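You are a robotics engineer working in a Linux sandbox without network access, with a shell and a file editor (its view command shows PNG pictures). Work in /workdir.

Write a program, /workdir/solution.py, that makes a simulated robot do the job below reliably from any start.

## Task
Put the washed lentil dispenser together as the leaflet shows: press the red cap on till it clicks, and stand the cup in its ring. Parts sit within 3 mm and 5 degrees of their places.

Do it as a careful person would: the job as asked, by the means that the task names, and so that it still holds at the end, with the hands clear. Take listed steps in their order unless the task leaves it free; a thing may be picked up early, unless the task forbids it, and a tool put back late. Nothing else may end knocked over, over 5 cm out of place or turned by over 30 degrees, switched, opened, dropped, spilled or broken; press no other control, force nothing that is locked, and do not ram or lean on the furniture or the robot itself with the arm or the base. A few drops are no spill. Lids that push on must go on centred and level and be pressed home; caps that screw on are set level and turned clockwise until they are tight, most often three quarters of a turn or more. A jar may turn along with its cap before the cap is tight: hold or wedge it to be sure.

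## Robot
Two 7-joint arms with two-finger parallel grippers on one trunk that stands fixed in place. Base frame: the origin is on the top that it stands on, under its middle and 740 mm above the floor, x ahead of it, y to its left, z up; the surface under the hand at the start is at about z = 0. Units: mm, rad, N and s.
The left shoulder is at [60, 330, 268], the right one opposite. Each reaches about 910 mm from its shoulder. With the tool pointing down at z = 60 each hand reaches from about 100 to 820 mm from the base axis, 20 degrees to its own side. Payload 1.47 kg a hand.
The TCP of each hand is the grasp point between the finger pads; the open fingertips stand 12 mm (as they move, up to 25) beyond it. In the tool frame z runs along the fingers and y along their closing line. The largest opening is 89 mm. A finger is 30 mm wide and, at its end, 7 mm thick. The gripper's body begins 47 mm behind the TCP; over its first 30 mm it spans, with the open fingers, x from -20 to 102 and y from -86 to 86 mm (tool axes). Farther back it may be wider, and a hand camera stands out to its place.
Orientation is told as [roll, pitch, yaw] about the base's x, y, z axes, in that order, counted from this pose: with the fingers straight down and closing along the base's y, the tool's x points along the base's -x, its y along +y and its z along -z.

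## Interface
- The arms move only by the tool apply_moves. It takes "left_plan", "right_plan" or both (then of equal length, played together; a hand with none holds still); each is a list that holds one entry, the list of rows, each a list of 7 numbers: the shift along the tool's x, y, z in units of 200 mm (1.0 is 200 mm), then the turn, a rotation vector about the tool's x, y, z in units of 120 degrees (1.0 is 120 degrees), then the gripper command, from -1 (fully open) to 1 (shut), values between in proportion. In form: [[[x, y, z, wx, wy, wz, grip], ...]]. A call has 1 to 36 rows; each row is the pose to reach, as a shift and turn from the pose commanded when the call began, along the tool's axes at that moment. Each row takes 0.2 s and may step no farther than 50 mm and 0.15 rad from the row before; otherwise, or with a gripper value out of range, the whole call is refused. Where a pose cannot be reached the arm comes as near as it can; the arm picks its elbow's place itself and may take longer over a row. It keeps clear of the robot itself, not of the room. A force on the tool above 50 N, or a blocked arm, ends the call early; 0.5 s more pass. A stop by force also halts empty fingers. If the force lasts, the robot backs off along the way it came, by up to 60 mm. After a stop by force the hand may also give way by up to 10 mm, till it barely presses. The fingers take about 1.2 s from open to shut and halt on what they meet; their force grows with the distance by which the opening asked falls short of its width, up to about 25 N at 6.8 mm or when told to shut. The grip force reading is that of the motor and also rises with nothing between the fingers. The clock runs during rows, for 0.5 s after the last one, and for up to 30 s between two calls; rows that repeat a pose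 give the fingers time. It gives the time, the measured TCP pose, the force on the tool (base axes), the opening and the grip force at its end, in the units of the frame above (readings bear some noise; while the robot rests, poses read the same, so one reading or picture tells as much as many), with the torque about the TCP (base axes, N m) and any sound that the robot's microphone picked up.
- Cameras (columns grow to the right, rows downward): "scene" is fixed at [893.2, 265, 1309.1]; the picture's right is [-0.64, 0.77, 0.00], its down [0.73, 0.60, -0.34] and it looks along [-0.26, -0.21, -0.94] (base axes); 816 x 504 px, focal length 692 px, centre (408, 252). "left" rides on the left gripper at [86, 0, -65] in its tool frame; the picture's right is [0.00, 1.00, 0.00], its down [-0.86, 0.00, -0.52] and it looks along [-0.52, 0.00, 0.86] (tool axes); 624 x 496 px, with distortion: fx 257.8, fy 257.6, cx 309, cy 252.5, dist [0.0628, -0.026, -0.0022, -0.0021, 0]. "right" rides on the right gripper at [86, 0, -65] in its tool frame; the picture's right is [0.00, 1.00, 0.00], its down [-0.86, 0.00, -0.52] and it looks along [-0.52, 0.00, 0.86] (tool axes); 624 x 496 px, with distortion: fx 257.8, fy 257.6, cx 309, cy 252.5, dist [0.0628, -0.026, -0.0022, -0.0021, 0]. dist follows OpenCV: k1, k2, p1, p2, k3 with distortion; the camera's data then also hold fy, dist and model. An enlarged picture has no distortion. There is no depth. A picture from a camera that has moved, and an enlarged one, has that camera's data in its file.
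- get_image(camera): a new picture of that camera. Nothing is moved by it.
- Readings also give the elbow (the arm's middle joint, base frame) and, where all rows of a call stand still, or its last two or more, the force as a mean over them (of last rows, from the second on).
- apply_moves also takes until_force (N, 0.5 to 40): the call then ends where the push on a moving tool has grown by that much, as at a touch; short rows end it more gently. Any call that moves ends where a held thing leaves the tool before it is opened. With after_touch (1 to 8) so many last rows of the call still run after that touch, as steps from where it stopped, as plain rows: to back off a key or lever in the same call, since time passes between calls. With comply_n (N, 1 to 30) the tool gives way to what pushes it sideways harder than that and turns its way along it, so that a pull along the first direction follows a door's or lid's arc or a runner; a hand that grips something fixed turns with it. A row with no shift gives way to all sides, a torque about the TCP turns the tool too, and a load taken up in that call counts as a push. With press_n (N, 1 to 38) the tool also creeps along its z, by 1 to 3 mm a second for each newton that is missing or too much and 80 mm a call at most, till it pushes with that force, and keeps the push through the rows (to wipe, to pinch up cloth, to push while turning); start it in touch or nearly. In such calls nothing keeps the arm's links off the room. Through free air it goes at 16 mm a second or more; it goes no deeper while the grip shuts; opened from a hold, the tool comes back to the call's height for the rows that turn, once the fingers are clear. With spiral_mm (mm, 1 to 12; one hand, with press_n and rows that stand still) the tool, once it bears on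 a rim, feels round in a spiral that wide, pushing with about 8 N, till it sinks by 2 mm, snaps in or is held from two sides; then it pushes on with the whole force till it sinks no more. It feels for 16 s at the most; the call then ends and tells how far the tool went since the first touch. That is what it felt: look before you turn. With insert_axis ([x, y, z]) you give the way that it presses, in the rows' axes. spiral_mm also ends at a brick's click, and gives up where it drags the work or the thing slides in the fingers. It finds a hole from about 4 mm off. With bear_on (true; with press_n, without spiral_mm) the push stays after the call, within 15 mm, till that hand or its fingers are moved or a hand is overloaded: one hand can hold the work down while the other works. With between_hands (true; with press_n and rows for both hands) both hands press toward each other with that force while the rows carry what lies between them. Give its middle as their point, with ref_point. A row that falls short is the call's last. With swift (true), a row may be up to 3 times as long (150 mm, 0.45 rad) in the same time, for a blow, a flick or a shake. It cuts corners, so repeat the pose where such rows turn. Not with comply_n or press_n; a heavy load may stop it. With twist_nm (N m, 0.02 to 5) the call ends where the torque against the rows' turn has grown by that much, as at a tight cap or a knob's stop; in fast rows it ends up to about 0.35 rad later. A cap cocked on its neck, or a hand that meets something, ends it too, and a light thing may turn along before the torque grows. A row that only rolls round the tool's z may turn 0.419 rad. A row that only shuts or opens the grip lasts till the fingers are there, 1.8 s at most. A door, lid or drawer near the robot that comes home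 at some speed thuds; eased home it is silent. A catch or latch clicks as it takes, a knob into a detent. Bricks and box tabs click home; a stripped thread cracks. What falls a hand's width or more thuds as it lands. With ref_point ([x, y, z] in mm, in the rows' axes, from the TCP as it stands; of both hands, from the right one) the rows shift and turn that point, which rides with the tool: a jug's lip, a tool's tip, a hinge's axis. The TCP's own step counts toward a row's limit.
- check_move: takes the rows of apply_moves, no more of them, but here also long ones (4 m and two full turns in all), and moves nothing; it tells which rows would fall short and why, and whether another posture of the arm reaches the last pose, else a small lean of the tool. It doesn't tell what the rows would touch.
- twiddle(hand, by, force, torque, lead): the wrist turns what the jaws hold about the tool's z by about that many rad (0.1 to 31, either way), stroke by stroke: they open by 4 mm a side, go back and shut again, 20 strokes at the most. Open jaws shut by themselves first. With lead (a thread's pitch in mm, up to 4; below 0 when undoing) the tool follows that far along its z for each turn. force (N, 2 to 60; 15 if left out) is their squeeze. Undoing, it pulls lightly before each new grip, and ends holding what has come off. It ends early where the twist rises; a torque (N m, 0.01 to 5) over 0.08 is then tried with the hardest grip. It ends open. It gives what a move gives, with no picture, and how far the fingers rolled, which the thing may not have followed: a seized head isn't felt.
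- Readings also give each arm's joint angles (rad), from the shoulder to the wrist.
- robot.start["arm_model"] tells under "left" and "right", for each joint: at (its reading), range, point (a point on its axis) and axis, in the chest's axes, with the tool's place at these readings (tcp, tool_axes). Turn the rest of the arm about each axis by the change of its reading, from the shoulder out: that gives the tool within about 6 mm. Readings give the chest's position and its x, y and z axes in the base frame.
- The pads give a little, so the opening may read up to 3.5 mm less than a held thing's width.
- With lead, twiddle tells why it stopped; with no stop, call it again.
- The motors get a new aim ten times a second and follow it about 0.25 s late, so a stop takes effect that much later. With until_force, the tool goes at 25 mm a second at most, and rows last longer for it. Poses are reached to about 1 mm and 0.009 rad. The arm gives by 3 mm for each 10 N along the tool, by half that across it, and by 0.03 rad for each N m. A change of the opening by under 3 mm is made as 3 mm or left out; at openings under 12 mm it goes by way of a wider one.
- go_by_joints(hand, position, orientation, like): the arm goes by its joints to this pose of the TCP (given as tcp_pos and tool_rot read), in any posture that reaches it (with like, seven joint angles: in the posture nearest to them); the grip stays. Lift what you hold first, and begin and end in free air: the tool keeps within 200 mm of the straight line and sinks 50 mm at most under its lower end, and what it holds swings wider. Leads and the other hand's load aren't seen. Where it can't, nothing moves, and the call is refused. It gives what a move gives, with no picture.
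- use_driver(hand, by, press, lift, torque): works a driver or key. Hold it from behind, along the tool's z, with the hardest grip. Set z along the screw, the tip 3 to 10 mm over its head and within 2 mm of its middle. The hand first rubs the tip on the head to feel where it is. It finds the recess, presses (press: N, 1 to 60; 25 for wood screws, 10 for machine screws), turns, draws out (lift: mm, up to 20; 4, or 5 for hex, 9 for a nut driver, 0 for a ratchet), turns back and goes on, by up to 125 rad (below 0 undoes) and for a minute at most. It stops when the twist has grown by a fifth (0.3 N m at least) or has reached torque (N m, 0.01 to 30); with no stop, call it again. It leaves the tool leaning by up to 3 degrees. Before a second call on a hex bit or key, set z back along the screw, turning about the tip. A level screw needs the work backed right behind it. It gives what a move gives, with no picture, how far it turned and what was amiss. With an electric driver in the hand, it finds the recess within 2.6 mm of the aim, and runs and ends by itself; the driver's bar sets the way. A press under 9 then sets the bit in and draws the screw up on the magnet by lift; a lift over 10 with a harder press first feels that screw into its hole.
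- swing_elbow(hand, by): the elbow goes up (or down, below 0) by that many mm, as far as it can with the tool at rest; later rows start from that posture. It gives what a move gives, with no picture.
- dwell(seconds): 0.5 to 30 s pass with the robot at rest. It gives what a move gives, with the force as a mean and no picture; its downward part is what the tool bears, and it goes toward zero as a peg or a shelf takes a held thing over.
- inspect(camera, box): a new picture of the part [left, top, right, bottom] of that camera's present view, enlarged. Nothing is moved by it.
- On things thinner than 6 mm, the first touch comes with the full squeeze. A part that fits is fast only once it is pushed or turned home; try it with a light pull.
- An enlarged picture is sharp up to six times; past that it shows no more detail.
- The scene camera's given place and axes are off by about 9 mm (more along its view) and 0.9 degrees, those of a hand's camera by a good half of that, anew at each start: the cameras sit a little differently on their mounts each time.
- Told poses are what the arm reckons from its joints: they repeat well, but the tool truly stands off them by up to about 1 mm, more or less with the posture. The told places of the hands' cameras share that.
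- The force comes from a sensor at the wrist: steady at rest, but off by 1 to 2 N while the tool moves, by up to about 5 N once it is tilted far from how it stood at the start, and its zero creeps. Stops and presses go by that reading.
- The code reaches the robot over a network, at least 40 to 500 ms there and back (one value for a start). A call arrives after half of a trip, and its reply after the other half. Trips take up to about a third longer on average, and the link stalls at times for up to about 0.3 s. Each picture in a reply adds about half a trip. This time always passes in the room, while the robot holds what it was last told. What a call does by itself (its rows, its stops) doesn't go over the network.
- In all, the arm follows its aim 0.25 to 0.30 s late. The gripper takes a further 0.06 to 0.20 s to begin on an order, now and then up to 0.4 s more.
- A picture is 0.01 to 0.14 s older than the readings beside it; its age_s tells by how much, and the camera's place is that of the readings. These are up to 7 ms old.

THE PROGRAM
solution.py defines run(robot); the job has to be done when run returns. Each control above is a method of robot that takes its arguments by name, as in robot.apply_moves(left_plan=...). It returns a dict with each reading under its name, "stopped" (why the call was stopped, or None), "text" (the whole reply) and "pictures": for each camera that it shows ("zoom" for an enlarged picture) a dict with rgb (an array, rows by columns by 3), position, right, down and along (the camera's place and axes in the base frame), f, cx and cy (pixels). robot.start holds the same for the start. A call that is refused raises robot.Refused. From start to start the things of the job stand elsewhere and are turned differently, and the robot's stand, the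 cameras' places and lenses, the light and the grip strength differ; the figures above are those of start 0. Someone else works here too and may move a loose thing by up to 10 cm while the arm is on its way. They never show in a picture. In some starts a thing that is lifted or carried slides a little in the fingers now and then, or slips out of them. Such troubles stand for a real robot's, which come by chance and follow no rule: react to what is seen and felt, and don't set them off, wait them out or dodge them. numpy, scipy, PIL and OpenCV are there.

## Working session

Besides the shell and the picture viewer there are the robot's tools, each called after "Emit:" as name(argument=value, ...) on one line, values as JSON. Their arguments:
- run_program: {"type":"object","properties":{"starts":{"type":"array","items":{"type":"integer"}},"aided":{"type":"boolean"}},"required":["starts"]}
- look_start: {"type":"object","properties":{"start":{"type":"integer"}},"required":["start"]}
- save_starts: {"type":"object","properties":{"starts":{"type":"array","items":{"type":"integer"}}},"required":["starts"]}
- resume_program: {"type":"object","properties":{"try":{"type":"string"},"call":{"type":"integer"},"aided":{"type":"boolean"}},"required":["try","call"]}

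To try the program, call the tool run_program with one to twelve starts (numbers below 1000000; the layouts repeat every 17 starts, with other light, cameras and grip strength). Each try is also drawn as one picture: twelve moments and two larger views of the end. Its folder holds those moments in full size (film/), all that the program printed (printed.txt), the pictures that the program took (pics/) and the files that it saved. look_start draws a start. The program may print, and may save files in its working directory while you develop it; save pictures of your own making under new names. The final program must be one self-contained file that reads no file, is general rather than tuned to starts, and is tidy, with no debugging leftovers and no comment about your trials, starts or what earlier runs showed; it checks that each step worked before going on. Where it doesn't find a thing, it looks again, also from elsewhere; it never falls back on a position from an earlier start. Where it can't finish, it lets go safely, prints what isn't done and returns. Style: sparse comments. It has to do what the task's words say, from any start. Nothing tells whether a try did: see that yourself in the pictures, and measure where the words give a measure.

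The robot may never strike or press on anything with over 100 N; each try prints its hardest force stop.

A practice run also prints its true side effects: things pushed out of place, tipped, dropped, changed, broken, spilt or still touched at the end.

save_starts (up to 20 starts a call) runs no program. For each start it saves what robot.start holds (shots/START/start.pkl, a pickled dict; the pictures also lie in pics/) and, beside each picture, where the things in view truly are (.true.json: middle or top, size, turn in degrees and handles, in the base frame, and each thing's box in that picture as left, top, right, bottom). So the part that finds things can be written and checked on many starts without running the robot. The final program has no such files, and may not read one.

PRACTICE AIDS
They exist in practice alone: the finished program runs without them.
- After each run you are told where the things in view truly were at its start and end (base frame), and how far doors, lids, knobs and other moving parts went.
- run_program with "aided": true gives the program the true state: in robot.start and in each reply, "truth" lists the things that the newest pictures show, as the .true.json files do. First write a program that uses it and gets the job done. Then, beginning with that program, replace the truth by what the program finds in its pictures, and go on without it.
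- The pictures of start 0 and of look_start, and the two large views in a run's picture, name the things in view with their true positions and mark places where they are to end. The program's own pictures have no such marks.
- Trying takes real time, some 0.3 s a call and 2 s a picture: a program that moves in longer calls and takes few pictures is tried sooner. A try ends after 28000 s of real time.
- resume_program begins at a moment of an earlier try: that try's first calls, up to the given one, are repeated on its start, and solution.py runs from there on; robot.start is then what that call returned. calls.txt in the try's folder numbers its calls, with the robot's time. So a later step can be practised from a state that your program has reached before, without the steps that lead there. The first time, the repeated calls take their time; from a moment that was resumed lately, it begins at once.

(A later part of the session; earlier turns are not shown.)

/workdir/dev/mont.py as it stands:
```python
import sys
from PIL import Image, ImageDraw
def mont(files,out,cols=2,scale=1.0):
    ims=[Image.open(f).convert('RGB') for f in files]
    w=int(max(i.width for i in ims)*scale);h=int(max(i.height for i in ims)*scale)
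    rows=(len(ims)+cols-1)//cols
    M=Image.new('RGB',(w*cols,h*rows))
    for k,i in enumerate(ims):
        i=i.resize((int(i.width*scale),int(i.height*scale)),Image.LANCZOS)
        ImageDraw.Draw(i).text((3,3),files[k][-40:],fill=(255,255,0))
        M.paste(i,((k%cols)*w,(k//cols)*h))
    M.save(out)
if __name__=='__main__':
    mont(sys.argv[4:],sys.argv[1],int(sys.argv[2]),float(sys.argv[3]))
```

```bash
cd /workdir; echo 17; W=150 dev/lg 036_start17 95 150 'blocked|entered|PRINT|see|until|confirm|PLAN' | head -30; echo 21; W=150 dev/lg 036_start21 80 155 'blocked|entered|PRINT|held|slides|HEARD|confirm|STOP|PLAN' | head -20;  W=150 dev/lg 036_start21 295 345 'PRINT|held|slides|HEARD|confirm|see|PLAN'; grep -E '^3[0-4][0-9] match' runs/036_start21/log.txt | cut -c1-130;  W=150 dev/lg 036_start21 595 700 'blocked|entered|PRINT|HEARD|confirm|STOP|PLAN|SETBACK|move'
```

```text
17
95 see tray held q 0.40 seen 0.25 d -0.4,-0.1,-0.5|0.1,0.2,-0.2 err -2.1,2.2,0.2 y 114.5/116 t 0.4/0
95 see stand  q 0.64 seen 0.07 d -1.8,-0.5,-0.2|0,-0.1,0 err -3,-0.1,-0.6 y 114.9/115 t 0.0/0
98 see tray held q 0.38 seen 0.26 d -0.1,0.2,-0.1|0.2,-0.1,-0.2 err -1.5,1.7,0.2 y 114.8/116 t 0.3/1
98 see stand  q 0.56 seen 0.13 d -0.6,-0.1,0.3|0,0.1,-0.1 err -1.7,0.4,0 y 114.8/115 t 0.1/0
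102   move right 4 {'until_force': 5} -> 637.6,48.1,53.6 F 0.4,-0.2,-0.8 gap 32.0 
103   move right 26 {'until_force': 7, 'comply_n': 3} -> 545.4,5.8,53.8 F -0.3,0.2,-0.8 gap 32.0 
104   move right 7 {'until_force': 4} -> 538.2,1.9,54.6 F 0.9,0.7,-0.3 gap 32.0 stopped in row 7 (right hand): the force on the tool changed by as muc
105   move right 3 {'until_force': 4} -> 537.8,1.8,54.1 F 0.3,0.1,-0.8 gap 32.0 stopped in row 3 (right hand): the force on the tool changed by as muc
106   move right 2 {'until_force': 4} -> 538.5,2,50.3 F 0.5,-0.2,0.7 gap 32.0 stopped in row 2 (right hand): the force on the tool changed by as much 
106 entered tray [ 0.8 -0.4 -0.2]
112 see stand  q 0.65 seen 0.36 d 0,0.4,0.2|0,0.1,0 err -1.1,0.8,-0.2 y 114.9/115 t 0.1/0
113 see stand  q 0.64 seen 0.36 d -0.1,-0.1,0|0,0,0 err -1.2,0.8,-0.1 y 114.9/115 t 0.1/0
113 see tray  q 0.53 seen 0.42 d 2.2,0.7,5.4|0.9,1.5,0.8 err 0.7,2.3,5.4 y 114.7/115 t 2.2/0
113 confirm tray 0.3,-2.1,5.3|0.9,-1.9,-0.2
113 confirm SETBACK the tray is not home
113 PRINT Setback: the tray is not home.
120 see tray  q 0.52 seen 0.41 d -1.3,-1.7,-0.5|-0.1,0.7,-0.2 err -0.5,0.6,4.9 y 114.4/115 t 2.7/0
123 see tray  q 0.50 seen 0.54 d 0.1,-0.5,-2.1|-1,-2.6,0.3 err -0.9,0.2,2.8 y 114.7/115 t 0.2/0
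126 see tray  q 0.50 seen 0.46 d 0,-0.1,-0.8|0,0,-0.1 err -0.8,0.2,1.9 y 114.6/115 t 0.1/0
130   move left 12 {'until_force': 6} -> 543.6,3.5,52.4 F -0.5,-0.2,-0.1 gap 50.1 
132 see tray  q 0.44 seen 0.42 d -0.7,-0.4,-0.8|-0.1,0.3,0.1 err -1.5,-0.2,1.2 y 114.7/115 t 0.2/0
136 see tray held q 0.33 seen 0.25 d 0.2,0.3,0.1|-0.1,-0.2,-0.2 err -1.5,0.6,1.4 y 114.5/115 t 0.1/0
137 see stand  q 0.29 seen 0.16 d -1.4,-1.1,0.7|0,0,-0.1 err -2.6,-0.3,0.5 y 114.8/115 t 0.1/0
142 see tray held q 0.34 seen 0.24 d 0.2,0.2,-0.2|0.1,-0.3,0.1 err -1.6,-0.1,1.3 y 115.2/115 t 0.1/0
142 see stand  q 0.32 seen 0.16 d -1.8,-1.2,0.7|0,0,-0.1 err -3,-0.5,0.5 y 114.8/115 t 0.2/0
146   move left 4 {'until_force': 5} -> 641.6,49.6,54 F -0.4,-0.2,-0.5 gap 32.0 
147   move left 26 {'until_force': 7, 'comply_n': 3} -> 549,6.6,54.4 F -0.4,-0.2,-0.6 gap 32.0 
148   move left 6 {'until_force': 4} -> 543.5,4.6,54.7 F 0.6,0.4,-0.4 gap 32.0 stopped in row 6 (left hand): the force on the tool changed by as much 
149   move left 3 {'until_force': 4} -> 543.3,4.7,54.8 F 0.8,0.6,-0.4 gap 32.0 stopped in row 3 (left hand): the force on the tool changed by as much 
150   move left 2 {'until_force': 4} -> 543.8,3.8,52.2 F -0.4,0.9,2.5 gap 32.0 
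21
85 see tray held q 0.55 seen 0.58 d 0.8,2.8,0.7|-0.4,0.9,1.7 err -0.5,-0.2,0.7 y -44.5/-44 t 7.5/8
85 slides 0.55 0.21 0.32 0.55 0.19 0.30 0.27 0.18 0.54 0.54 0.23 0.30 -> err -0.5,-0.2,0.7 y -44.5/-44 t 7.5/8
89 see tray held q 0.57 seen 0.58 d 0.4,-0.3,0.3|-0.2,-0.6,-0.2 err -0.8,0.4,0.3 y 65.1/66 t 0.6/1
93 see tray held q 0.59 seen 0.58 d 0.2,-0.1,0.1|0,0.2,0.1 err -0.8,-0.4,0.5 y 65.1/66 t 0.8/2
96 see tray held q 0.22 seen 0.59 d 1.4,-1,-1.2|2.7,5.1,0.6 err -3.6,2.3,-26.6 y 65.8/66 t 6.0/34
97 slides 0.23 0.20 0.41 0.20 0.22 0.25 0.20 0.18 0.31 0.20 0.17 0.26 -> err -3.5,3.5,1.6 y 65.4/66 t 30.2/34
102 see tray held q 0.00 seen 0.00 d 0,0,0|0,0,0 err -3.2,3.5,-0.5 y 65.2/67 t 0.9/4
103 see_held SETBACK the tray cannot be made out in the hand
103 PRINT Setback: the tray cannot be made out in the hand.
133 PLAN tray right cost 2.9 grip [  0.  -53.7  35.8] z [ 0.   0.2 -1. ] lean 7 DOWN None
151   move right 6 {} -> 480.8,-377.5,169.8 F -0.1,0.2,0.1 gap 0.0 stopped in row 6 (right hand): the held thing left the tool; the commanded pose is 
151   STOP apply_moves stopped in row 6 (right hand): the held thing left the tool; the commanded pose is now the measured one
151 PRINT Setback: the right hand fell short: stopped in row 6 (right hand): the held thing left the tool; the commanded pose is now the measured one.
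295 see housing  q 0.78 seen 0.48 d 0.1,-0.4,0.4|-0.1,0,-0.1 err 0,-1,0.1 y 88.7/89 t 0.2/0
299   HEARD : thud
300 see housing held q 0.08 seen 0.31 d 0,-0.2,1|0.3,-3.4,0.1 err -1.4,-0.9,141.6 y 88.8/89 t 3.3/0
300 slides 0.17 0.16 0.31 0.11 0.12 0.18 0.21 0.18 0.27 0.20 0.13 0.18 -> err -15.4,0.6,149.3 y 88.2/89 t 24.7/0
301   STOP go_by_joints stopped (right hand): the held thing left the tool; the commanded pose is now the measured one
301 PRINT Setback: the right arm was stopped: stopped (right hand): the held thing left the tool; the commanded pose is now the measured one.
310 PLAN housing right cost 0.7 grip [ 0.   0.  77.9] z [ 0.  0. -1.] lean 0 DOWN None
316 see housing  q 0.81 seen 0.48 d -0.9,0.2,-0.6|-0.3,-0.2,-0.5 err 0,-0.1,-0.5 y 88.5/89 t 0.2/0
319 see housing  q 0.81 seen 0.48 d 0,-0.2,0|0,0,0 err 0,-0.4,-0.5 y 88.5/89 t 0.2/0
322 see housing  q 0.23 seen 0.49 d -5.2,-3.4,-0.2|0,0.1,-9.5 err -64.2,16.2,-0.7 y 79.0/79 t 0.1/0
328 see housing  q 0.28 seen 0.48 d -0.2,0.4,1.2|-0.3,0.5,-0.8 err -64,16.9,0.5 y 78.1/79 t 0.5/0
330 PRINT Setback: the housing is not where it should be.
310 match housing [446.6 149.6  70. ]  2 q 0.77 seen 1.19 err 1,-0.5,0.1 y 89.0/89 t 0.2/0
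310 match housing [446.6 149.6  70. ] upset 2 q 0.44 seen 1.35 err 1,-0.6,14 y 89.0/89 t 179.8/0
340 match housing [457.  145.9  49.5]  2 q 0.18 seen 1.12 err -56.3,-12.4,-1.9 y 168.9/79 t 6.6/0
340 match housing [457.  145.9  49.5] upset 2 q 0.18 seen 1.14 err -24.1,15.5,-10.9 y 47.2/79 t 100.6/0
600   move left 12 {'until_force': 6} -> 592.4,129.4,43.3 F -0.3,0.1,-0.5 gap 36.3 
603   move left 1 {} -> 592.4,129.4,43.5 F -0.4,0.1,-0.4 gap 21.6 
610   move right 1 {} -> 350.2,-340.4,397.8 F 0.3,0.7,-0.4 gap 0.0 
617   move right 3 {'until_force': 7} -> 571.8,16,155.7 F 0.1,0.8,-0.6 gap 0.0 
620 PRINT Setback: no free way for the left arm.
621   move right 3 {'until_force': 12} -> 577.5,25.7,157.5 F 0.1,0.6,-0.7 gap 0.0 
628   move right 3 {'until_force': 7} -> 572.6,15.1,156.9 F 0.4,1.4,-0.4 gap 0.0 
630 PRINT Setback: no free way for the left arm.
631   move right 3 {'until_force': 12} -> 577.3,26.9,155.8 F -0.3,1.2,-0.4 gap 0.0 
638   move right 3 {'until_force': 7} -> 571.9,16.1,156.4 F 0,0.6,-0.3 gap 0.0 
641 PRINT Setback: no free way for the left arm.
642   move right 3 {'until_force': 12} -> 577,26.1,157.1 F 0,0.6,-0.9 gap 0.0 
649   move right 3 {'until_force': 7} -> 571.3,16,155.9 F 0.2,0.7,-0.6 gap 0.0 
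677   HEARD : snap
680 entered cap [-0.6  0.4 -0.4]
681   move left 1 {} -> 507.5,-76.9,146.9 F -0.4,-0.3,-0.5 gap 35.7 
687 confirm cap -1.1,0.8,-0.4|0.3,-0.5,0.3
688   move right 3 {'until_force': 12} -> 577.9,28,158.2 F 0.1,0.8,-0.5 gap 0.0 
689 PLAN hopper right cost 0.8 grip [ 0.  40.6 92.5] z [ 0.  0. -1.] lean 10 DOWN None
689 PRINT Setback: no free way for the left arm.
689 PLAN hopper right cost 0.8 grip [ 0.  40.6 92.5] z [ 0.  0. -1.] lean 10 DOWN None
693   move right 1 {} -> 578.1,28,193.3 F 0.1,0.7,-0.7 gap 20.7 
```

```bash
cd /workdir; for r in 17 21 22 23 27; do echo == $r; grep -E 'blocked|entered|confirm|HEARD|PLAN' runs/036_start$r/log.txt | grep -v cup | awk '{ if($2=="PLAN") printf "\n%s %s %s %s lean %s %s", $1,$3,$4,$6,$(NF-2),$NF; else {$1=""; gsub(/ +/," "); printf " |%s", substr($0,1,48)}}'; echo; done
```

```text
== 17

64 tray right 1.7 lean 0 None | entered tray [ 0.8 -0.4 -0.2] | confirm tray 0.3,-2.1,5.3|0.9,-1.9,-0.2 | confirm SETBACK the tray is not home | entered tray [-0.7 -1.9 0.2] | confirm tray 0,0.3,0.4|1.2,0.8,-0.3
159 housing right 0.7 lean 1 None | blocked housing [-0.7 -0.3 4. ] | entered housing [ 0.4 0.6 -0.9] | confirm housing 0.3,0.2,-1.6|-0.1,0,0.1
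211 wheel left 0.7 lean 8 None | entered wheel [-0.1 -0.5 0.4] | confirm wheel 0.4,0.5,0.4|-4.6,-0.3,0
256 axle left 1.9 lean 10 None | entered axle [-1.1 0.7 0.2] | confirm axle -0.2,0.4,0.7|0.2,0,0.2
312 cap left 4.7 lean 0 None | HEARD : snap | entered cap [-2.2 -0.5 0.8] | confirm cap -1.4,0,0|-0.4,-0.3,0.3
384 hopper right 1.1 lean 11 None | entered hopper [ 0. -0.9 0.8] | confirm hopper 0.5,-0.4,0.9|-0.6,-0.5,0.1
441 sieve right 1.1 lean 1 None | entered sieve [-0.1 0.2 -0.1] | confirm sieve -0.5,-0.1,-1.7|0.6,0.1,0.1
484 lid right 0.7 lean 1 None | entered lid [-0.4 -0.7 1.4] | confirm lid -1.7,0.1,1.1|0.3,1,0
== 21

64 tray right 3.1 lean 17 None
133 tray right 2.9 lean 7 None
171 tray right 3.0 lean -384.9 ]
201 tray right 1.1 lean 0 None | blocked tray [ 0. -8.5 3. ] | entered tray [-0.7 -3.8 1.1] | confirm tray -0.6,0.2,0.4|0.1,0.5,-0.1
278 housing right 0.7 lean 2 None | HEARD : thud
310 housing right 0.7 lean 0 None
399 housing left 0.7 lean 3 None | entered housing [-0.1 0.3 -1.1] | confirm housing 0.1,-0.3,-1.3|-0.5,0,0
441 wheel left 0.7 lean 7 None | blocked wheel [ 0.4 0. 39.3] | blocked wheel [ 0.4 -0.9 39.1] | entered wheel [0.2 0.4 0.1] | confirm wheel 0.8,0.3,0.7|-1.9,0.2,0.1
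514 axle left 3.2 lean 15 None | blocked axle [59.3 0.1 0.8] | entered axle [-0.1 -0.5 1.2] | confirm axle -0.1,-0.2,1.2|0,0.7,0
586 cap left 5.7 lean 0 None | HEARD : snap | entered cap [-0.6 0.4 -0.4] | confirm cap -1.1,0.8,-0.4|0.3,-0.5,0.3
689 hopper right 0.8 lean 10 None
689 hopper right 0.8 lean 10 None | entered hopper [0.5 0.1 1.4] | confirm hopper 0.7,0.5,1.8|0.1,-0.4,0
741 sieve right 1.1 lean 1 None | entered sieve [-0.1 -0.4 -0.3] | confirm sieve 0.2,0.1,-0.2|-0.2,0.9,0.9
790 lid right 0.7 lean 1 None | entered lid [ 0.1 -0.3 1.4] | confirm lid 0.4,-0.2,1.5|-0.6,-0.3,-0.2
== 22

71 tray right 1.5 lean 1 None | entered tray [ 1.3 -1.8 0.5] | confirm tray 0.5,0.1,0.8|0.3,0.1,0.1
127 housing left 0.7 lean 2 None | entered housing [ 0.2 -0.3 -0.3] | confirm housing 0.1,-0.9,-1.3|-0.1,0,-0.1
175 wheel left 0.7 lean 8 None | entered wheel [ 0.4 -0.6 0.8] | confirm wheel 0.4,0.6,0.7|-3.3,-0.6,0
213 axle left 2.0 lean 11 None | blocked axle [42.8 -0. 0.6] | entered axle [-1. -0.4 0.3] | confirm axle -0.2,0.5,0.4|0,-0.1,0.3
284 cap left 3.2 lean 530.9 19.9]
316 cap right 2.5 lean 0 None | HEARD : snap | entered cap [-1.2 1.7 2.2] | confirm cap -0.8,0.1,0.9|-0.3,-0.2,-0.2
391 hopper right 1.0 lean 10 None | entered hopper [-0.1 -0.6 0.7] | confirm hopper 0,-0.2,0.4|0,0.1,-0.1
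437 sieve right 1.2 lean 10 None | entered sieve [-0.2 0.3 0.6] | confirm sieve -0.4,0.7,0.4|0,0,-0.5
485 lid right 0.9 lean 0 None | entered lid [-0.1 -0.1 0.1] | confirm lid -1,0.2,-0.3|-0.1,0.3,-0.4
== 23

69 tray right 3.0 lean 19 None | entered tray [ 0. -0.1 0.9] | confirm tray 0.7,0.4,-0.7|-0.4,0.6,0
122 housing left 0.7 lean 2 None | entered housing [-0.2 0.1 -0. ] | confirm housing -0.3,0,-1.4|0.1,0,0.4
165 wheel left 0.7 lean 7 None | entered wheel [-0.3 0.5 -0.2] | confirm wheel -1.2,-0.5,-1.3|4,0.9,0.1
212 axle left 3.2 lean 71.1 ]
243 axle left 1.4 lean 14 None | entered axle [-0.8 0.4 1.2] | confirm axle 0,-0.2,-0.3|0.2,0.4,0.3
303 cap left 2.8 lean [381.2 19.9]
334 cap left 2.7 lean 0 None | HEARD : snap | entered cap [-2.9 -0.4 0.7] | confirm cap -0.6,-0.5,-0.2|-0.3,-0.3,0.1
407 hopper right 0.8 lean 0 None | entered hopper [ 0.2 -0.7 0.5] | confirm hopper -0.6,-0.3,0.7|0,0.5,-0.4
460 sieve right 1.2 lean 0 None | entered sieve [0.5 0.3 0. ] | confirm sieve 0.2,-0.4,-0.5|-0.1,-0.1,-0.8
504 lid right 1.1 lean 4 None | entered lid [-0.3 0.3 0.9] | confirm lid 0.4,0.4,0.8|0.1,-0.5,0.1
== 27

72 tray right 0.9 lean 0 None | entered tray [ 0.3 -1.6 1.9] | confirm tray 0.5,-1.1,1.7|-0.4,0,-0.2
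127 housing left 0.7 lean 0 None | entered housing [0.4 0.2 0.8] | confirm housing -0.2,0.1,0.2|-0.4,0.1,0.1
175 wheel left 0.7 lean 7 None | entered wheel [-0.2 -0.3 -0.9] | confirm wheel 0.1,0.5,-1|-3.7,0,-0.1
216 axle left 2.1 lean 11 None | entered axle [ 0.9 -0.4 0.7] | confirm axle 0.1,0,0.4|-0.1,-0.3,0.7
272 cap left 4.4 lean 0 None | HEARD : snap | entered cap [1.1 0.1 0.1] | confirm cap 0.3,-0.4,-1.1|-0.2,-0.4,0.2
346 hopper right 1.0 lean 8 None | entered hopper [0.2 0.3 0.2] | confirm hopper 0.1,-0.5,0.2|-0.4,0,0.4
388 sieve right 1.1 lean 1 None | entered sieve [ 0.2 0.2 -0.8] | confirm sieve -0.2,0.2,-1.1|0.8,-0.1,0.2
432 lid right 0.8 lean 0 None | entered lid [-0.1 -0.3 0.6] | confirm lid -0.1,-0.6,-0.2|-0.7,0,0.2
```

```bash
cd /workdir; W=135 dev/lg 036_start17 211 312 'wheel|until|gap' | grep -v 'axle' | head -24; W=135 dev/lg 036_start23 165 214 'wheel|until|gap' | head -22; python dev/mont.py view/m.png 3 0.66 $(grep -E 'see wheel' runs/036_start17/log.txt | awk '{printf "runs/036_start17/o%04d.jpg\n",$1}' | tail -6)
```

```text
211 PLAN wheel left cost 0.7 grip [ 0.   0.  36.5] z [ 0.  0. -1.] lean 8 DOWN None
214   move left 1 {} -> 349.5,340.3,397.9 F -0.2,-0.3,0 gap 16.8 
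217 see wheel  q 0.73 seen 0.67 d 0.6,-0.2,-0.4|-0.2,-0.1,-0.1 err -2.2,-1,0.4 y 86.7/-3 t 7.8/90
220 see wheel  q 0.72 seen 0.65 d 0,0.2,-0.3|0.1,0,0 err -2.2,-0.8,0 y 86.7/-3 t 7.8/90
223 see wheel  q 0.70 seen 0.65 d 0.3,0.1,0.1|0.1,-0.2,0 err -1.9,-0.7,0.1 y 86.7/-3 t 7.6/90
227   move left 12 {'until_force': 6} -> 462.8,293.8,75.3 F -0.3,0,0 gap 16.8 
229 see wheel  q 0.71 seen 0.62 d 0,0.1,-0.1|0,-0.1,0 err -1.9,-0.6,0 y 86.7/-3 t 7.5/90
230   move left 1 {} -> 462.9,293.8,75.5 F -0.3,0.2,-0.1 gap 2.9 
234 see wheel held q 0.72 seen 0.40 d -0.7,-0.4,0|-0.1,0.6,0 err -1.5,-0.5,-1 y 86.7/-3 t 8.0/90
237 see wheel held q 0.74 seen 0.39 d -0.4,0.9,0.7|-0.4,0,0.2 err -1,-0.6,-0.5 y 115.2/111 t 0.5/90
241 see wheel held q 0.77 seen 0.40 d 0,-0.2,-0.1|0.1,-0.1,0 err -1.7,-0.8,-0.6 y 114.7/-93 t 0.2/90
244 see wheel held q 0.78 seen 0.41 d -0.1,0,-0.2|0.1,0,0.1 err -1.5,-0.2,-0.6 y 114.8/-94 t 0.3/90
248   move left 26 {'until_force': 4} -> 482.1,-24.1,172.9 F -0.4,0.2,2.5 gap 2.9 
248 entered wheel [-0.1 -0.5  0.4]
251   move left 1 {} -> 481.9,-23.6,172.9 F -0.3,-0.1,-0.1 gap 16.8 
256 see wheel  q 0.63 seen 0.40 d -1,0.2,-0.3|2,-4,-0.1 err -2.2,-0.3,-0.8 y 114.7/-155 t 4.5/90
256 confirm wheel 0.4,0.5,0.4|-4.6,-0.3,0
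256 STATE ['tray', 'housing', 'wheel'] ('wheel',)
257   move left 1 {} -> 482.1,-24.5,257.9 F -0.2,-0.4,-0.2 gap 56.0 
271   move left 12 {'until_force': 6} -> 547.3,312.4,44.8 F -0.2,0.2,-0.2 gap 56.0 
274   move left 1 {} -> 548.6,312.7,46 F 2.3,0.6,1.7 gap 37.6 
297   move left 36 {'until_force': 4} -> 461.8,27.9,154.4 F -0.1,-0.1,-0.1 gap 37.6 
306   move left 1 {} -> 464.4,22.6,154.5 F 0.2,0.1,-0.1 gap 56.4 
165 PLAN wheel left cost 0.7 grip [ 0.   0.  36.5] z [ 0.  0. -1.] lean 7 DOWN None
166   move left 1 {} -> 394.8,-39.1,251.8 F -0.2,0.2,0.1 gap 16.3 
169 see wheel  q 0.68 seen 0.68 d 0.4,-0.3,0.2|-0.2,0.1,0 err 1.5,-0.8,-0.5 y -92.1/-2 t 7.1/90
172 see wheel  q 0.69 seen 0.65 d 0.1,0.1,0|0,0,0 err 1.6,-0.6,-0.6 y -92.2/-2 t 7.1/90
175 see wheel  q 0.67 seen 0.65 d 0,-0.5,-0.1|0,0.2,0 err 1.5,-1.2,-0.7 y -92.2/-2 t 7.2/90
179   move left 12 {'until_force': 6} -> 419,281.7,74.4 F -0.3,0,0.2 gap 16.3 
181 see wheel  q 0.58 seen 0.62 d -0.1,-0.1,0.1|-0.2,0.3,0 err 1.4,-1.3,-0.6 y -92.2/-2 t 7.5/90
182   move left 1 {} -> 418.7,281.7,74.6 F -1.4,-0.1,0.5 gap 2.9 
186 see wheel held q 0.73 seen 0.41 d 0.3,-0.2,-0.9|0,0,-0.1 err 0.6,-1.8,-1.2 y -92.3/-2 t 7.4/90
190 see wheel held q 0.63 seen 0.39 d 0.9,0.5,0.5|-0.3,0.3,0.4 err 1.7,1.3,-1 y 43.4/64 t 0.6/90
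194 see wheel held q 0.66 seen 0.39 d -0.2,-0.3,0.1|-0.1,0.1,-0.1 err 1.3,0.4,-1 y 42.8/168 t 0.5/90
197 see wheel held q 0.64 seen 0.40 d -0.4,0,-0.1|0.3,0.3,-0.2 err 1,1.3,-0.3 y 42.6/-86 t 0.4/90
202 see wheel held q 0.64 seen 0.39 d 0.4,-0.2,0.4|-0.2,-0.1,0.1 err 1.8,0.3,-0.3 y 42.7/166 t 0.4/90
206   move left 27 {'until_force': 4} -> 395.6,-38.8,172.6 F -0.2,0,1 gap 2.9 stopped in row 27 (left hand): the force on the tool chan
206 entered wheel [-0.3  0.5 -0.2]
207   move left 1 {} -> 395.5,-38.8,172.5 F -0.3,-0.1,0.4 gap 16.6 
212 see wheel  q 0.49 seen 0.39 d 0,1.7,-1.6|-2.2,-3.5,-0.1 err 2.2,1.3,-2 y 42.6/133 t 4.3/90
212 confirm wheel -1.2,-0.5,-1.3|4,0.9,0.1
212 STATE ['tray', 'housing', 'wheel'] ('wheel',)
213   move left 1 {} -> 394.2,-38.9,257.5 F -0.4,0,0.3 gap 56.0 
```

View /workdir/view/m.png

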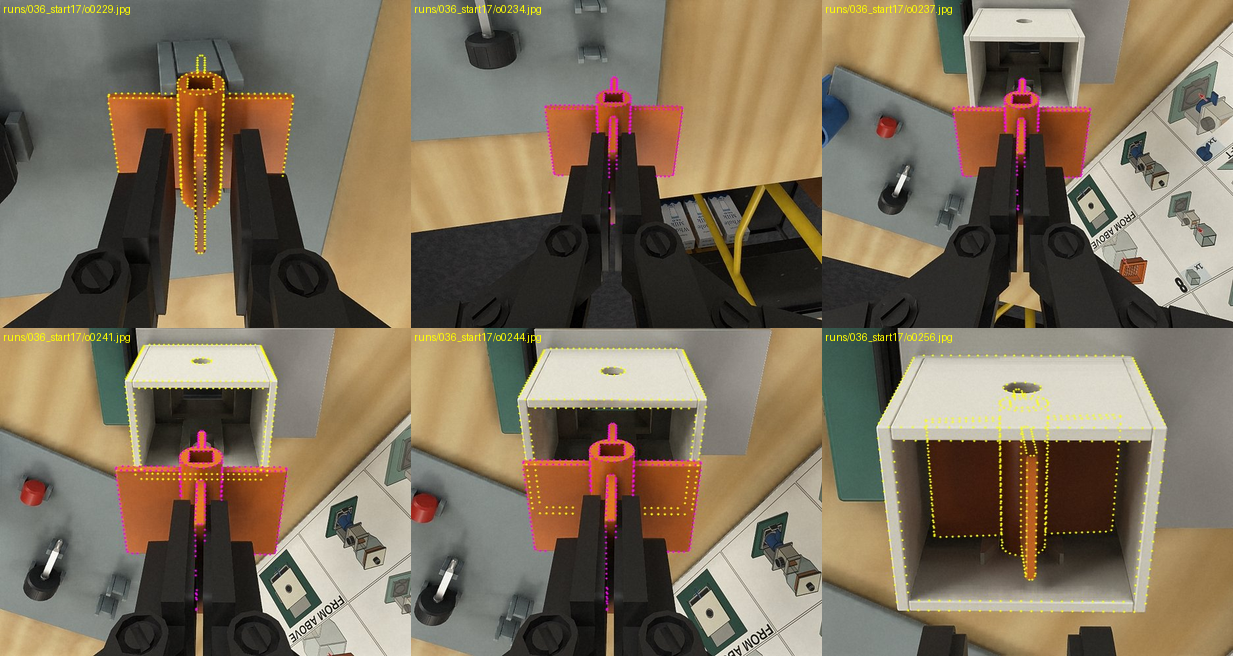

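```bash
cd /workdir/dev; wc -l *.py; cat a_geom.py b_models.py
```

```text
   119 a_geom.py
   321 b_models.py
     4 build.py
    48 c_view.py
   234 c_vision.py
    71 d_grips.py
   139 d_kin.py
    22 data.py
   281 e_arm.py
     5 ed.py
   117 f_plan.py
    25 fake.py
   208 g_eyes.py
   403 g_job.py
    14 mont.py
    20 t_cal.py
    29 t_cal0.py
    19 t_dims.py
    34 t_find.py
    33 t_fit1.py
    12 t_grip.py
    20 t_hop.py
    28 t_kin.py
    12 t_kin2.py
     7 t_mem.py
    72 t_par.py
    31 t_plan.py
    15 t_plan2.py
    23 t_route.py
    20 t_sh.py
   152 t_shape.py
    51 t_spots.py
    18 t_upset.py
    11 t_v.py
    22 t_vis.py
    37 x_base.py
    32 x_collect.py
    19 x_exp.py
    89 x_log.py
  2817 total
"""Assembles the lentil dispenser: parts are found by matching edge models to hand-camera pictures."""
from collections import Counter, namedtuple
from functools import cache
from itertools import product

import cv2
import numpy as np
from scipy.ndimage import median_filter
from scipy.optimize import least_squares
from scipy.sparse.csgraph import dijkstra
from scipy.spatial import ConvexHull
from scipy.spatial.transform import Rotation

# ---------------------------------------------------------------- geometry

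X, Y, Z = np.eye(3)
DOWN = np.diag([-1.0, 1.0, -1.0, 1.0])
RNG = np.random.default_rng(1)


class Setback(Exception):
    """A step did not go as planned."""


class NoWay(Setback):
    """An arm cannot go where it is wanted."""


class Fumbled(Setback):
    """The part in the hand has to be set down and taken anew."""


class Missing(Setback):
    """A thing is not where it was thought to be."""

    def __init__(self, name, how="is not where it should be"):
        super().__init__(f"the {name} {how}")
        self.name = name


def norm(v):
    return np.linalg.norm(v, axis=-1)


def unit(v):
    v = np.asarray(v, float)
    return v / (norm(v)[..., None] + 1e-12)


def pose(p=(0, 0, 0), R=np.eye(3)):
    T = np.eye(4)
    T[:3, 3], T[:3, :3] = p, R
    return T


def at(x=0.0, y=0.0, z=0.0):
    return pose((x, y, z))


def rot(w):
    return cv2.Rodrigues(np.asarray(w, float))[0]


def turn(axis, degrees):
    return pose(R=rot(unit(axis) * np.radians(degrees)))


def rotvec(R):
    return Rotation.from_matrix(R).as_rotvec()


def inv(T):
    return np.linalg.inv(T)


def apply(T, points):
    points = np.asarray(points, float)
    if points.ndim == 1:
        return T[..., :3, :3] @ points + T[..., :3, 3]
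    return points @ np.swapaxes(T[..., :3, :3], -1, -2) + T[..., None, :3, 3]


def nudged(T, step):
    """T after a shift and a turn about its own origin, both along the outer axes."""
    return pose(T[:3, 3] + step[:3], rot(step[3:]) @ T[:3, :3])


def difference(A, B):
    return np.r_[B[:3, 3] - A[:3, 3], rotvec(B[:3, :3] @ A[:3, :3].T)]


def apart(A, B):
    """Distance in mm and angle in degrees between two poses."""
    step = difference(A, B)
    return norm(step[:3]), np.degrees(norm(step[3:]))


def near(A, B, mm, degrees):
    distance, angle = apart(A, B)
    return distance <= mm and angle <= degrees


def between(A, B, mm, radians=0.1):
    """Poses from A (left out) to B in steps no larger than the given ones."""
    step = difference(A, B)
    count = int(max(1, np.ceil(norm(step[:3]) / mm - 1e-6), np.ceil(norm(step[3:]) / radians)))
    return [nudged(A, step * k / count) for k in range(1, count + 1)]


def heading(v):
    return np.degrees(np.arctan2(v[1], v[0]))


def angle(a, b):
    return np.degrees(np.arccos(np.clip(unit(a) @ unit(b), -1, 1)))


def spins(axis, count):
    return [turn(axis, 360 * k / count) for k in range(count)]


# ---------------------------------------------------------------- shapes

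def rect(x0, x1, y0, y1, z):
    return np.array([(x0, y0, z), (x1, y0, z), (x1, y1, z), (x0, y1, z)], float)


def square(a, b, z):
    return rect(-a, a, -b, b, z)


def circle(centre, axis, radius, count):
    u = unit(np.cross(axis, (0.3, 0.5, 0.8)))
    turns = np.arange(count)[:, None] * 2 * np.pi / count
    return np.asarray(centre) + radius * (u * np.cos(turns) + np.cross(axis, u) * np.sin(turns))


class Shape:
    """Edge samples to match in pictures, and convex solids that hide them and can be hit."""

    def __init__(self, pitch=3.0, clear=False):
        self.pitch, self.clear = pitch, clear
        self.samples = np.zeros((0, 7))
        self.corners = np.zeros((0, 3))
        self.solids, self.bounds = [], []

    def line(self, a, b, radius=0.0):
        a, b = np.asarray(a, float), np.asarray(b, float)
        count = max(2, round(norm(b - a) / self.pitch))
        points = np.linspace(a, b, count + 2)[1:-1]
        self.samples = np.r_[self.samples, np.c_[points, [[*unit(b - a), radius]] * count]]

    def loop(self, *outlines):
        for corners in outlines:
            for k in range(len(corners)):
                self.line(corners[k - 1], corners[k])

    def rounded(self, corners, radius):
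        for k, side in product(range(len(corners)), (-1, 1)):
            self.line(corners[k - 1], corners[k], side * radius)

    def join(self, A, B):
        for a, b in zip(A, B):
            self.line(a, b)

    def ring(self, centre, axis, radius):
        points = circle(centre, axis, radius, max(10, round(6.3 * radius / self.pitch)))
        along = unit(np.cross(axis, points - centre))
        self.samples = np.r_[self.samples, np.c_[points, along, np.zeros(len(points))]]

    def solid(self, *outlines):
        points = np.concatenate(outlines)
        self.solids.append(np.unique(ConvexHull(points).equations.round(4), axis=0))
        self.bounds.append((points.min(0), points.max(0)))
        self.corners = np.r_[self.corners, points]
        self.low, self.high = self.corners.min(0), self.corners.max(0)
        self.centre = (self.low + self.high) / 2
        self.radius = norm(self.corners - self.centre).max()

    def block(self, x0, x1, y0, y1, z0, z1):
        self.solid(rect(x0, x1, y0, y1, z0), rect(x0, x1, y0, y1, z1))

    def box(self, x0, x1, y0, y1, z0, z1):
        low, high = rect(x0, x1, y0, y1, z0), rect(x0, x1, y0, y1, z1)
        self.loop(low, high)
        self.join(low, high)
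        self.solid(low, high)

    def walls(self, *outlines):
        for k in range(len(outlines[0])):
            self.solid(*[corners[[k - 1, k]] for corners in outlines])

    def rod(self, a, b, radius, ends=(0, 0)):
        """A cylinder from a to b with chamfered ends."""
        axis = unit(np.subtract(b, a))
        start, stop = a + axis * ends[0], b - axis * ends[1]
        self.line(start, stop, radius)
        self.line(start, stop, -radius)
        rims = {(*start, radius), (*stop, radius), (*a, radius - ends[0]), (*b, radius - ends[1])}
        for rim in sorted(rims):
            self.ring(rim[:3], axis, rim[3])
        self.solid(*[circle(rim[:3], axis, rim[3], 14) for rim in rims])

    def outline(self, eye, every=1):
        """Edge points, their directions and their visibility, as seen from one or many eyes."""
        points, along, r = np.split(self.samples[::every], [3, 6], axis=1)
        out = eye[..., None, :] - points
        out = out - along * (out * along).sum(-1, keepdims=True)
        share = np.minimum(np.abs(r) / norm(out)[..., None], 0.99)
        points = points + r * np.cross(along, unit(out)) * np.sqrt(1 - share ** 2) + np.abs(r) * share * unit(out)
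        return points, along, ~self.hides(points, eye)

    def hides(self, points, eye, grown=-0.3):
        hidden = np.zeros(points.shape[:-1], bool)
        for planes in [] if self.clear else self.solids:
            height = points @ planes[:, :3].T + planes[:, 3] - grown
            slope = (eye[..., None, :] - points) @ planes[:, :3].T + 1e-9
            crossing = -height / slope
            hidden |= np.where(slope < 0, crossing, 0).max(-1).clip(0) < np.where(slope > 0, crossing, 1).min(-1)
        return hidden

    def distance(self, points):
        least = np.inf
        for planes, (low, high) in zip(self.solids, self.bounds):
            height = (points @ planes[:, :3].T + planes[:, 3]).max(-1)
            outside = norm(points - points.clip(low, high))
            least = np.minimum(least, np.where(outside > 0, np.maximum(outside, height), height))
        return least


def stand_shape():
    s = Shape(4)
    s.rounded(square(66.5, 89, 3.5), 3.5)
    s.rounded(square(66.5, 89, 9.5), 3.5)
    s.solid(square(68, 90.5, 0), square(70, 92.5, 3.5), square(70, 92.5, 9.5), square(68, 90.5, 13))
    shelf = [rect(-36, 36, -37.4, 80.7, z) for z in (97.4, 102.6)]
    hole = [rect(-23.7, 23.7, -22, 27.4, z) for z in (97.4, 102.6)]
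    s.loop(*shelf, *hole)
    s.walls(*shelf, *hole)
    s.box(-19.5, 19.5, 62, 80.3, 13, 97.4)
    for k in (-1, 1):
        rail = [np.array([(47 * k, -66, z), (47 * k, 46.8, z), (41.8 * k, 46.8, z), (41.8 * k, -50, z)])
                for z in (13, 20.5)]
        s.loop(rail[1])
        s.solid(*rail)
    s.box(-41.8, 41.8, 43.5, 46.8, 13, 20.5)
    return s


def tray_shape():
    s = Shape()
    s.rounded(rect(-39.5, 39.5, -46.6, 50.5, 9.7), 0.9)
    s.rounded(rect(-39.7, 39.7, -46.7, 50.7, 1), 0.9)
    s.walls(*[rect(-39.5 - e, 39.5 + e, -46.6 - e, 50.5 + e, z) for e in (-1, 1) for z in (0, 10)])
    s.block(-40.5, 40.5, -47.5, 51.5, 0, 2)
    s.ring((0, 11.5, 7), Z, 30.7)
    s.ring((0, 11.5, 7), Z, 28.3)
    s.box(-15.7, 15.7, -51.7, -48.8, 9, 21.3)
    return s


def housing_shape():
    s = Shape()
    low, high, inner = square(27, 35, 14), square(27, 35, 80), square(23.6, 31.6, 80)
    s.loop(low, high, inner)
    s.join(low, high)
    s.walls(low, high, inner, square(23.7, 31.7, 14))
    spigot = [square(16.6, 16.6, 0), square(23.3, 23.3, 9), square(23.3, 23.3, 14)]
    s.loop(*spigot[:2])
    s.solid(*spigot)
    for k in (-1, 1):
        s.ring((27 * k, 0, 48.2), X, 5.3)
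    return s


def wheel_shape():
    s = Shape(2)
    s.rod(-23 * X, 23 * X, 6.9)
    for k in (-1, 1):
        s.loop(square(3.9, 3.9, 23 * k)[:, ::-1])
        s.box(-18.5, 18.5, -1.3, 1.3, 7 * k, 28 * k)
        s.box(-18.5, 18.5, 7 * k, 28 * k, -1.3, 1.3)
    return s


def axle_shape():
    s = Shape(2)
    s.rod(0 * X, 22 * X, 19, (2, 2))
    s.rod(-3 * X, 0 * X, 5)
    shaft = [square(a, a, x)[:, ::-1] for a, x in ((3.6, -3), (3.6, -50.5), (2.4, -55.4))]
    s.join(*shaft[:2])
    s.join(*shaft[1:])
    s.solid(*shaft)
    s.rod(-66.4 * X, -55.4 * X, 2.8, (1, 0))
    return s


def cap_shape():
    s = Shape(1.2)
    s.rod(-18 * X, 0 * X, 11, (2, 0))
    s.ring(0 * X, X, 3)
    return s


def hopper_shape():
    s = Shape(clear=True)
    levels = [square(30.2, 38.5, 0), square(30.2, 38.5, 10.5), square(41.9, 41.9, 37), square(41.9, 41.9, 92)]
    inner = square(39.3, 39.3, 92)
    s.loop(levels[0], levels[3], inner, square(23.5, 31.6, 10.5))
    s.join(*levels[2:])
    s.join(*levels[1:3])
    s.walls(*levels[2:], inner, square(39.3, 39.3, 37))
    s.solid(*levels[:3])
    return s


def sieve_shape():
    s = Shape()
    flange, inner = [square(44, 44, z) for z in (18, 21)], square(35.2, 35.2, 21)
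    s.loop(*flange, inner, square(37.5, 37.5, 0))
    s.walls(*flange, inner, square(35.2, 35.2, 18))
    s.walls(*[square(a, a, z) for a in (35.2, 37.5) for z in (0, 18)])
    for x in np.linspace(-26.4, 26.4, 7):
        for k in (-1, 1):
            s.line((x + 2 * k, -35, 3), (x + 2 * k, 35, 3))
    s.block(-35, 35, -35, 35, 0, 3)
    return s


def lid_shape():
    s = Shape()
    s.rounded(square(43.6, 43.6, 7.4), 1.4)
    s.rounded(square(43.6, 43.6, 8.6), 1.4)
    s.solid(square(44.3, 44.3, 6), square(45, 45, 8), square(44.3, 44.3, 10))
    s.block(-34, 34, -34, 34, 0, 6)
    s.pitch = 1.5
    s.rod(10 * Z, 30 * Z, 12, (0, 2))
    return s


def cup_shape():
    s = Shape(2.5)
    s.rod(0 * Z, 50 * Z, 25)
    s.ring(50 * Z, Z, 21.9)
    s.box(-2.2, 2.2, -75, -25, 28, 49)
    return s


def board_shape():
    s = Shape(8)
    s.loop(square(135, 140, 8.7))
    s.block(-135, 135, -140, 140, 0, 9)
    return s


def leaflet_shape():
    s = Shape(10)
    face = np.array([(-210, -96, 2), (210, -96, 2), (210, 46, 264), (-210, 46, 264)])
    s.loop(face)
    s.solid(face, face + 4 * Y)
    s.solid(face, square(210, 97, 0))
    return s


def basket_shape():
    s = Shape(8)
    for (a, b), k in product(((110, 145), (104, 139)), (-1, 1)):
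        s.line((k * a, -115, 89), (k * a, 115, 89))
        s.line((-80, k * b, 89), (80, k * b, 89))
    s.walls(*[square(a, b, z) for a, b in ((110, 145), (104, 139)) for z in (0, 90)])
    s.block(-104, 104, -139, 139, 0, 85)
    return s


def blocks_shape(*blocks):
    s = Shape()
    for block in blocks:
        s.block(*block)
    return s


SHAPES = {
    "stand": stand_shape(), "tray": tray_shape(), "housing": housing_shape(), "wheel": wheel_shape(),
    "axle": axle_shape(), "cap": cap_shape(), "hopper": hopper_shape(), "sieve": sieve_shape(),
    "lid": lid_shape(), "cup": cup_shape(), "leaflet": leaflet_shape(), "basket": basket_shape(),
    "left board": board_shape(), "right board": board_shape(),
    "wheel rest": blocks_shape((19, 24, -13, 13, -31, 0), (-24, -19, -13, 13, -31, 0)),
    "axle rest": blocks_shape((2, 20, -22, 22, -19, -11), (-45, -35, -9, 9, -19, 2)),
    "cap rest": blocks_shape((-17, -1, -16.5, 16.5, -11, -3.3)),
    "room": blocks_shape((-400, 450, 640, 900, 0, 600), (-200, 40, -70, 70, 0, 900)),
    "unseen": blocks_shape((100, 800, -800, 640, 0, 115), (110, 200, -260, 260, 0, 270)),
}

# How a thing is searched for: its colour, the width and height of that patch, how far the patch may lie from its
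# middle, its usual and its upset attitudes, the yaws that look different, and its tilt on a board's edge.
Kind = namedtuple("Kind", "colour patch height span usual upset yaws tip sure", defaults=[0.42])
LEVEL, OVER = np.eye(4), turn(X, 180)
KINDS = {
    "stand": Kind("green", 170, 13, 70, [LEVEL], [], 360, 0),
    "leaflet": Kind("white", 300, 130, 110, [turn(Z, 50)], [], 80, 0),
    "basket": Kind("green", 130, 60, 110, [LEVEL], [], 180, 0),
    "sieve": Kind("orange", 85, 22, 24, [LEVEL], [OVER, turn(X, 95), turn(Y, 95)], 180, 8),
    "wheel": Kind("orange", 45, 38, 15, [turn(X, a) for a in range(-30, 60, 15)], [turn(Y, 90)], 180, 0),
    "cup": Kind("blue", 55, 35, 42, [LEVEL], [turn(Y, 90), turn(Y, -90), turn(X, -90), turn(X, 40), OVER], 360, 15),
    "cap": Kind("red", 20, 18, 10, [LEVEL], [turn(Y, 90), turn(Y, -90)], 360, 0),
    "tray": Kind("black", 90, 14, 26, [LEVEL], [turn(X, 186)], 360, 6),
    "lid": Kind("white", 90, 15, 30, [LEVEL], [turn(X, 155), turn(X + Y, 160)], 90, 8),
    "housing": Kind("white", 75, 70, 42, [LEVEL], [turn(X, 90), turn(Y, 90), OVER], 180, 8, 0.47),
    "axle": Kind("black", 30, 30, 44, [LEVEL, turn(Y, -14)], [turn(Y, 90)], 360, 0),
    "hopper": Kind("clear", 85, 55, 40, [LEVEL], [turn(X, 90), turn(Y, 90), OVER], 180, 11, 0.33),
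    "left board": Kind("grey", 270, 9, 70, [LEVEL], [], 180, 0, 0.3),
    "right board": Kind("grey", 270, 9, 70, [LEVEL], [], 180, 0, 0.3),
}

# Each part, in the leaflet's order: what it sits on, where, and the turns that leave it the same.
Seat = namedtuple("Seat", "mate T turns")
SEATS = {
    "tray": Seat("stand", at(0, -8.5, 14), [LEVEL]),
    "housing": Seat("stand", at(0, 2.7, 89), spins(Z, 2)),
    "wheel": Seat("housing", at(z=48), [a @ b for a, b in product(spins(X, 4), spins(Z, 2))]),
    "axle": Seat("housing", at(27.3, 0, 48), spins(X, 4)),
    "cap": Seat("housing", at(-28, 0, 48), spins(X, 24)),
    "hopper": Seat("housing", at(z=70), spins(Z, 2)),
    "sieve": Seat("hopper", at(z=74), spins(Z, 2)),
    "lid": Seat("sieve", at(z=15), spins(Z, 4)),
    "cup": Seat("stand", at(0, 3, 16), [LEVEL]),
}

# Ways in: the part's offsets from its seat, ending where it is lined up and about to enter.
WAYS_IN = {
    "tray": [[(0, -run, 130), (0, -run, 12)] for run in (110, 70, 35)],
    "housing": [[(0, 0, 65), (0, 0, 20)]],
    "wheel": [[(0, 0, 95), (0, 0, 63)]],
    "axle": [[(76, 0, 60), (76, 0, 0)]],
    "cap": [[(-22, 0, 60), (-22, 0, 0)]],
    "hopper": [[(0, 0, 55), (0, 0, 16)]],
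    "sieve": [[(0, 0, 65), (0, 0, 25)]],
    "lid": [[(0, 0, 60), (0, 0, 14)]],
    "cup": [[(x, y, 130), (x, y, 15), (0, 0, 15)] for x, y in ((90, 0), (-90, 0), (75, -35), (-75, -35))],
}
```

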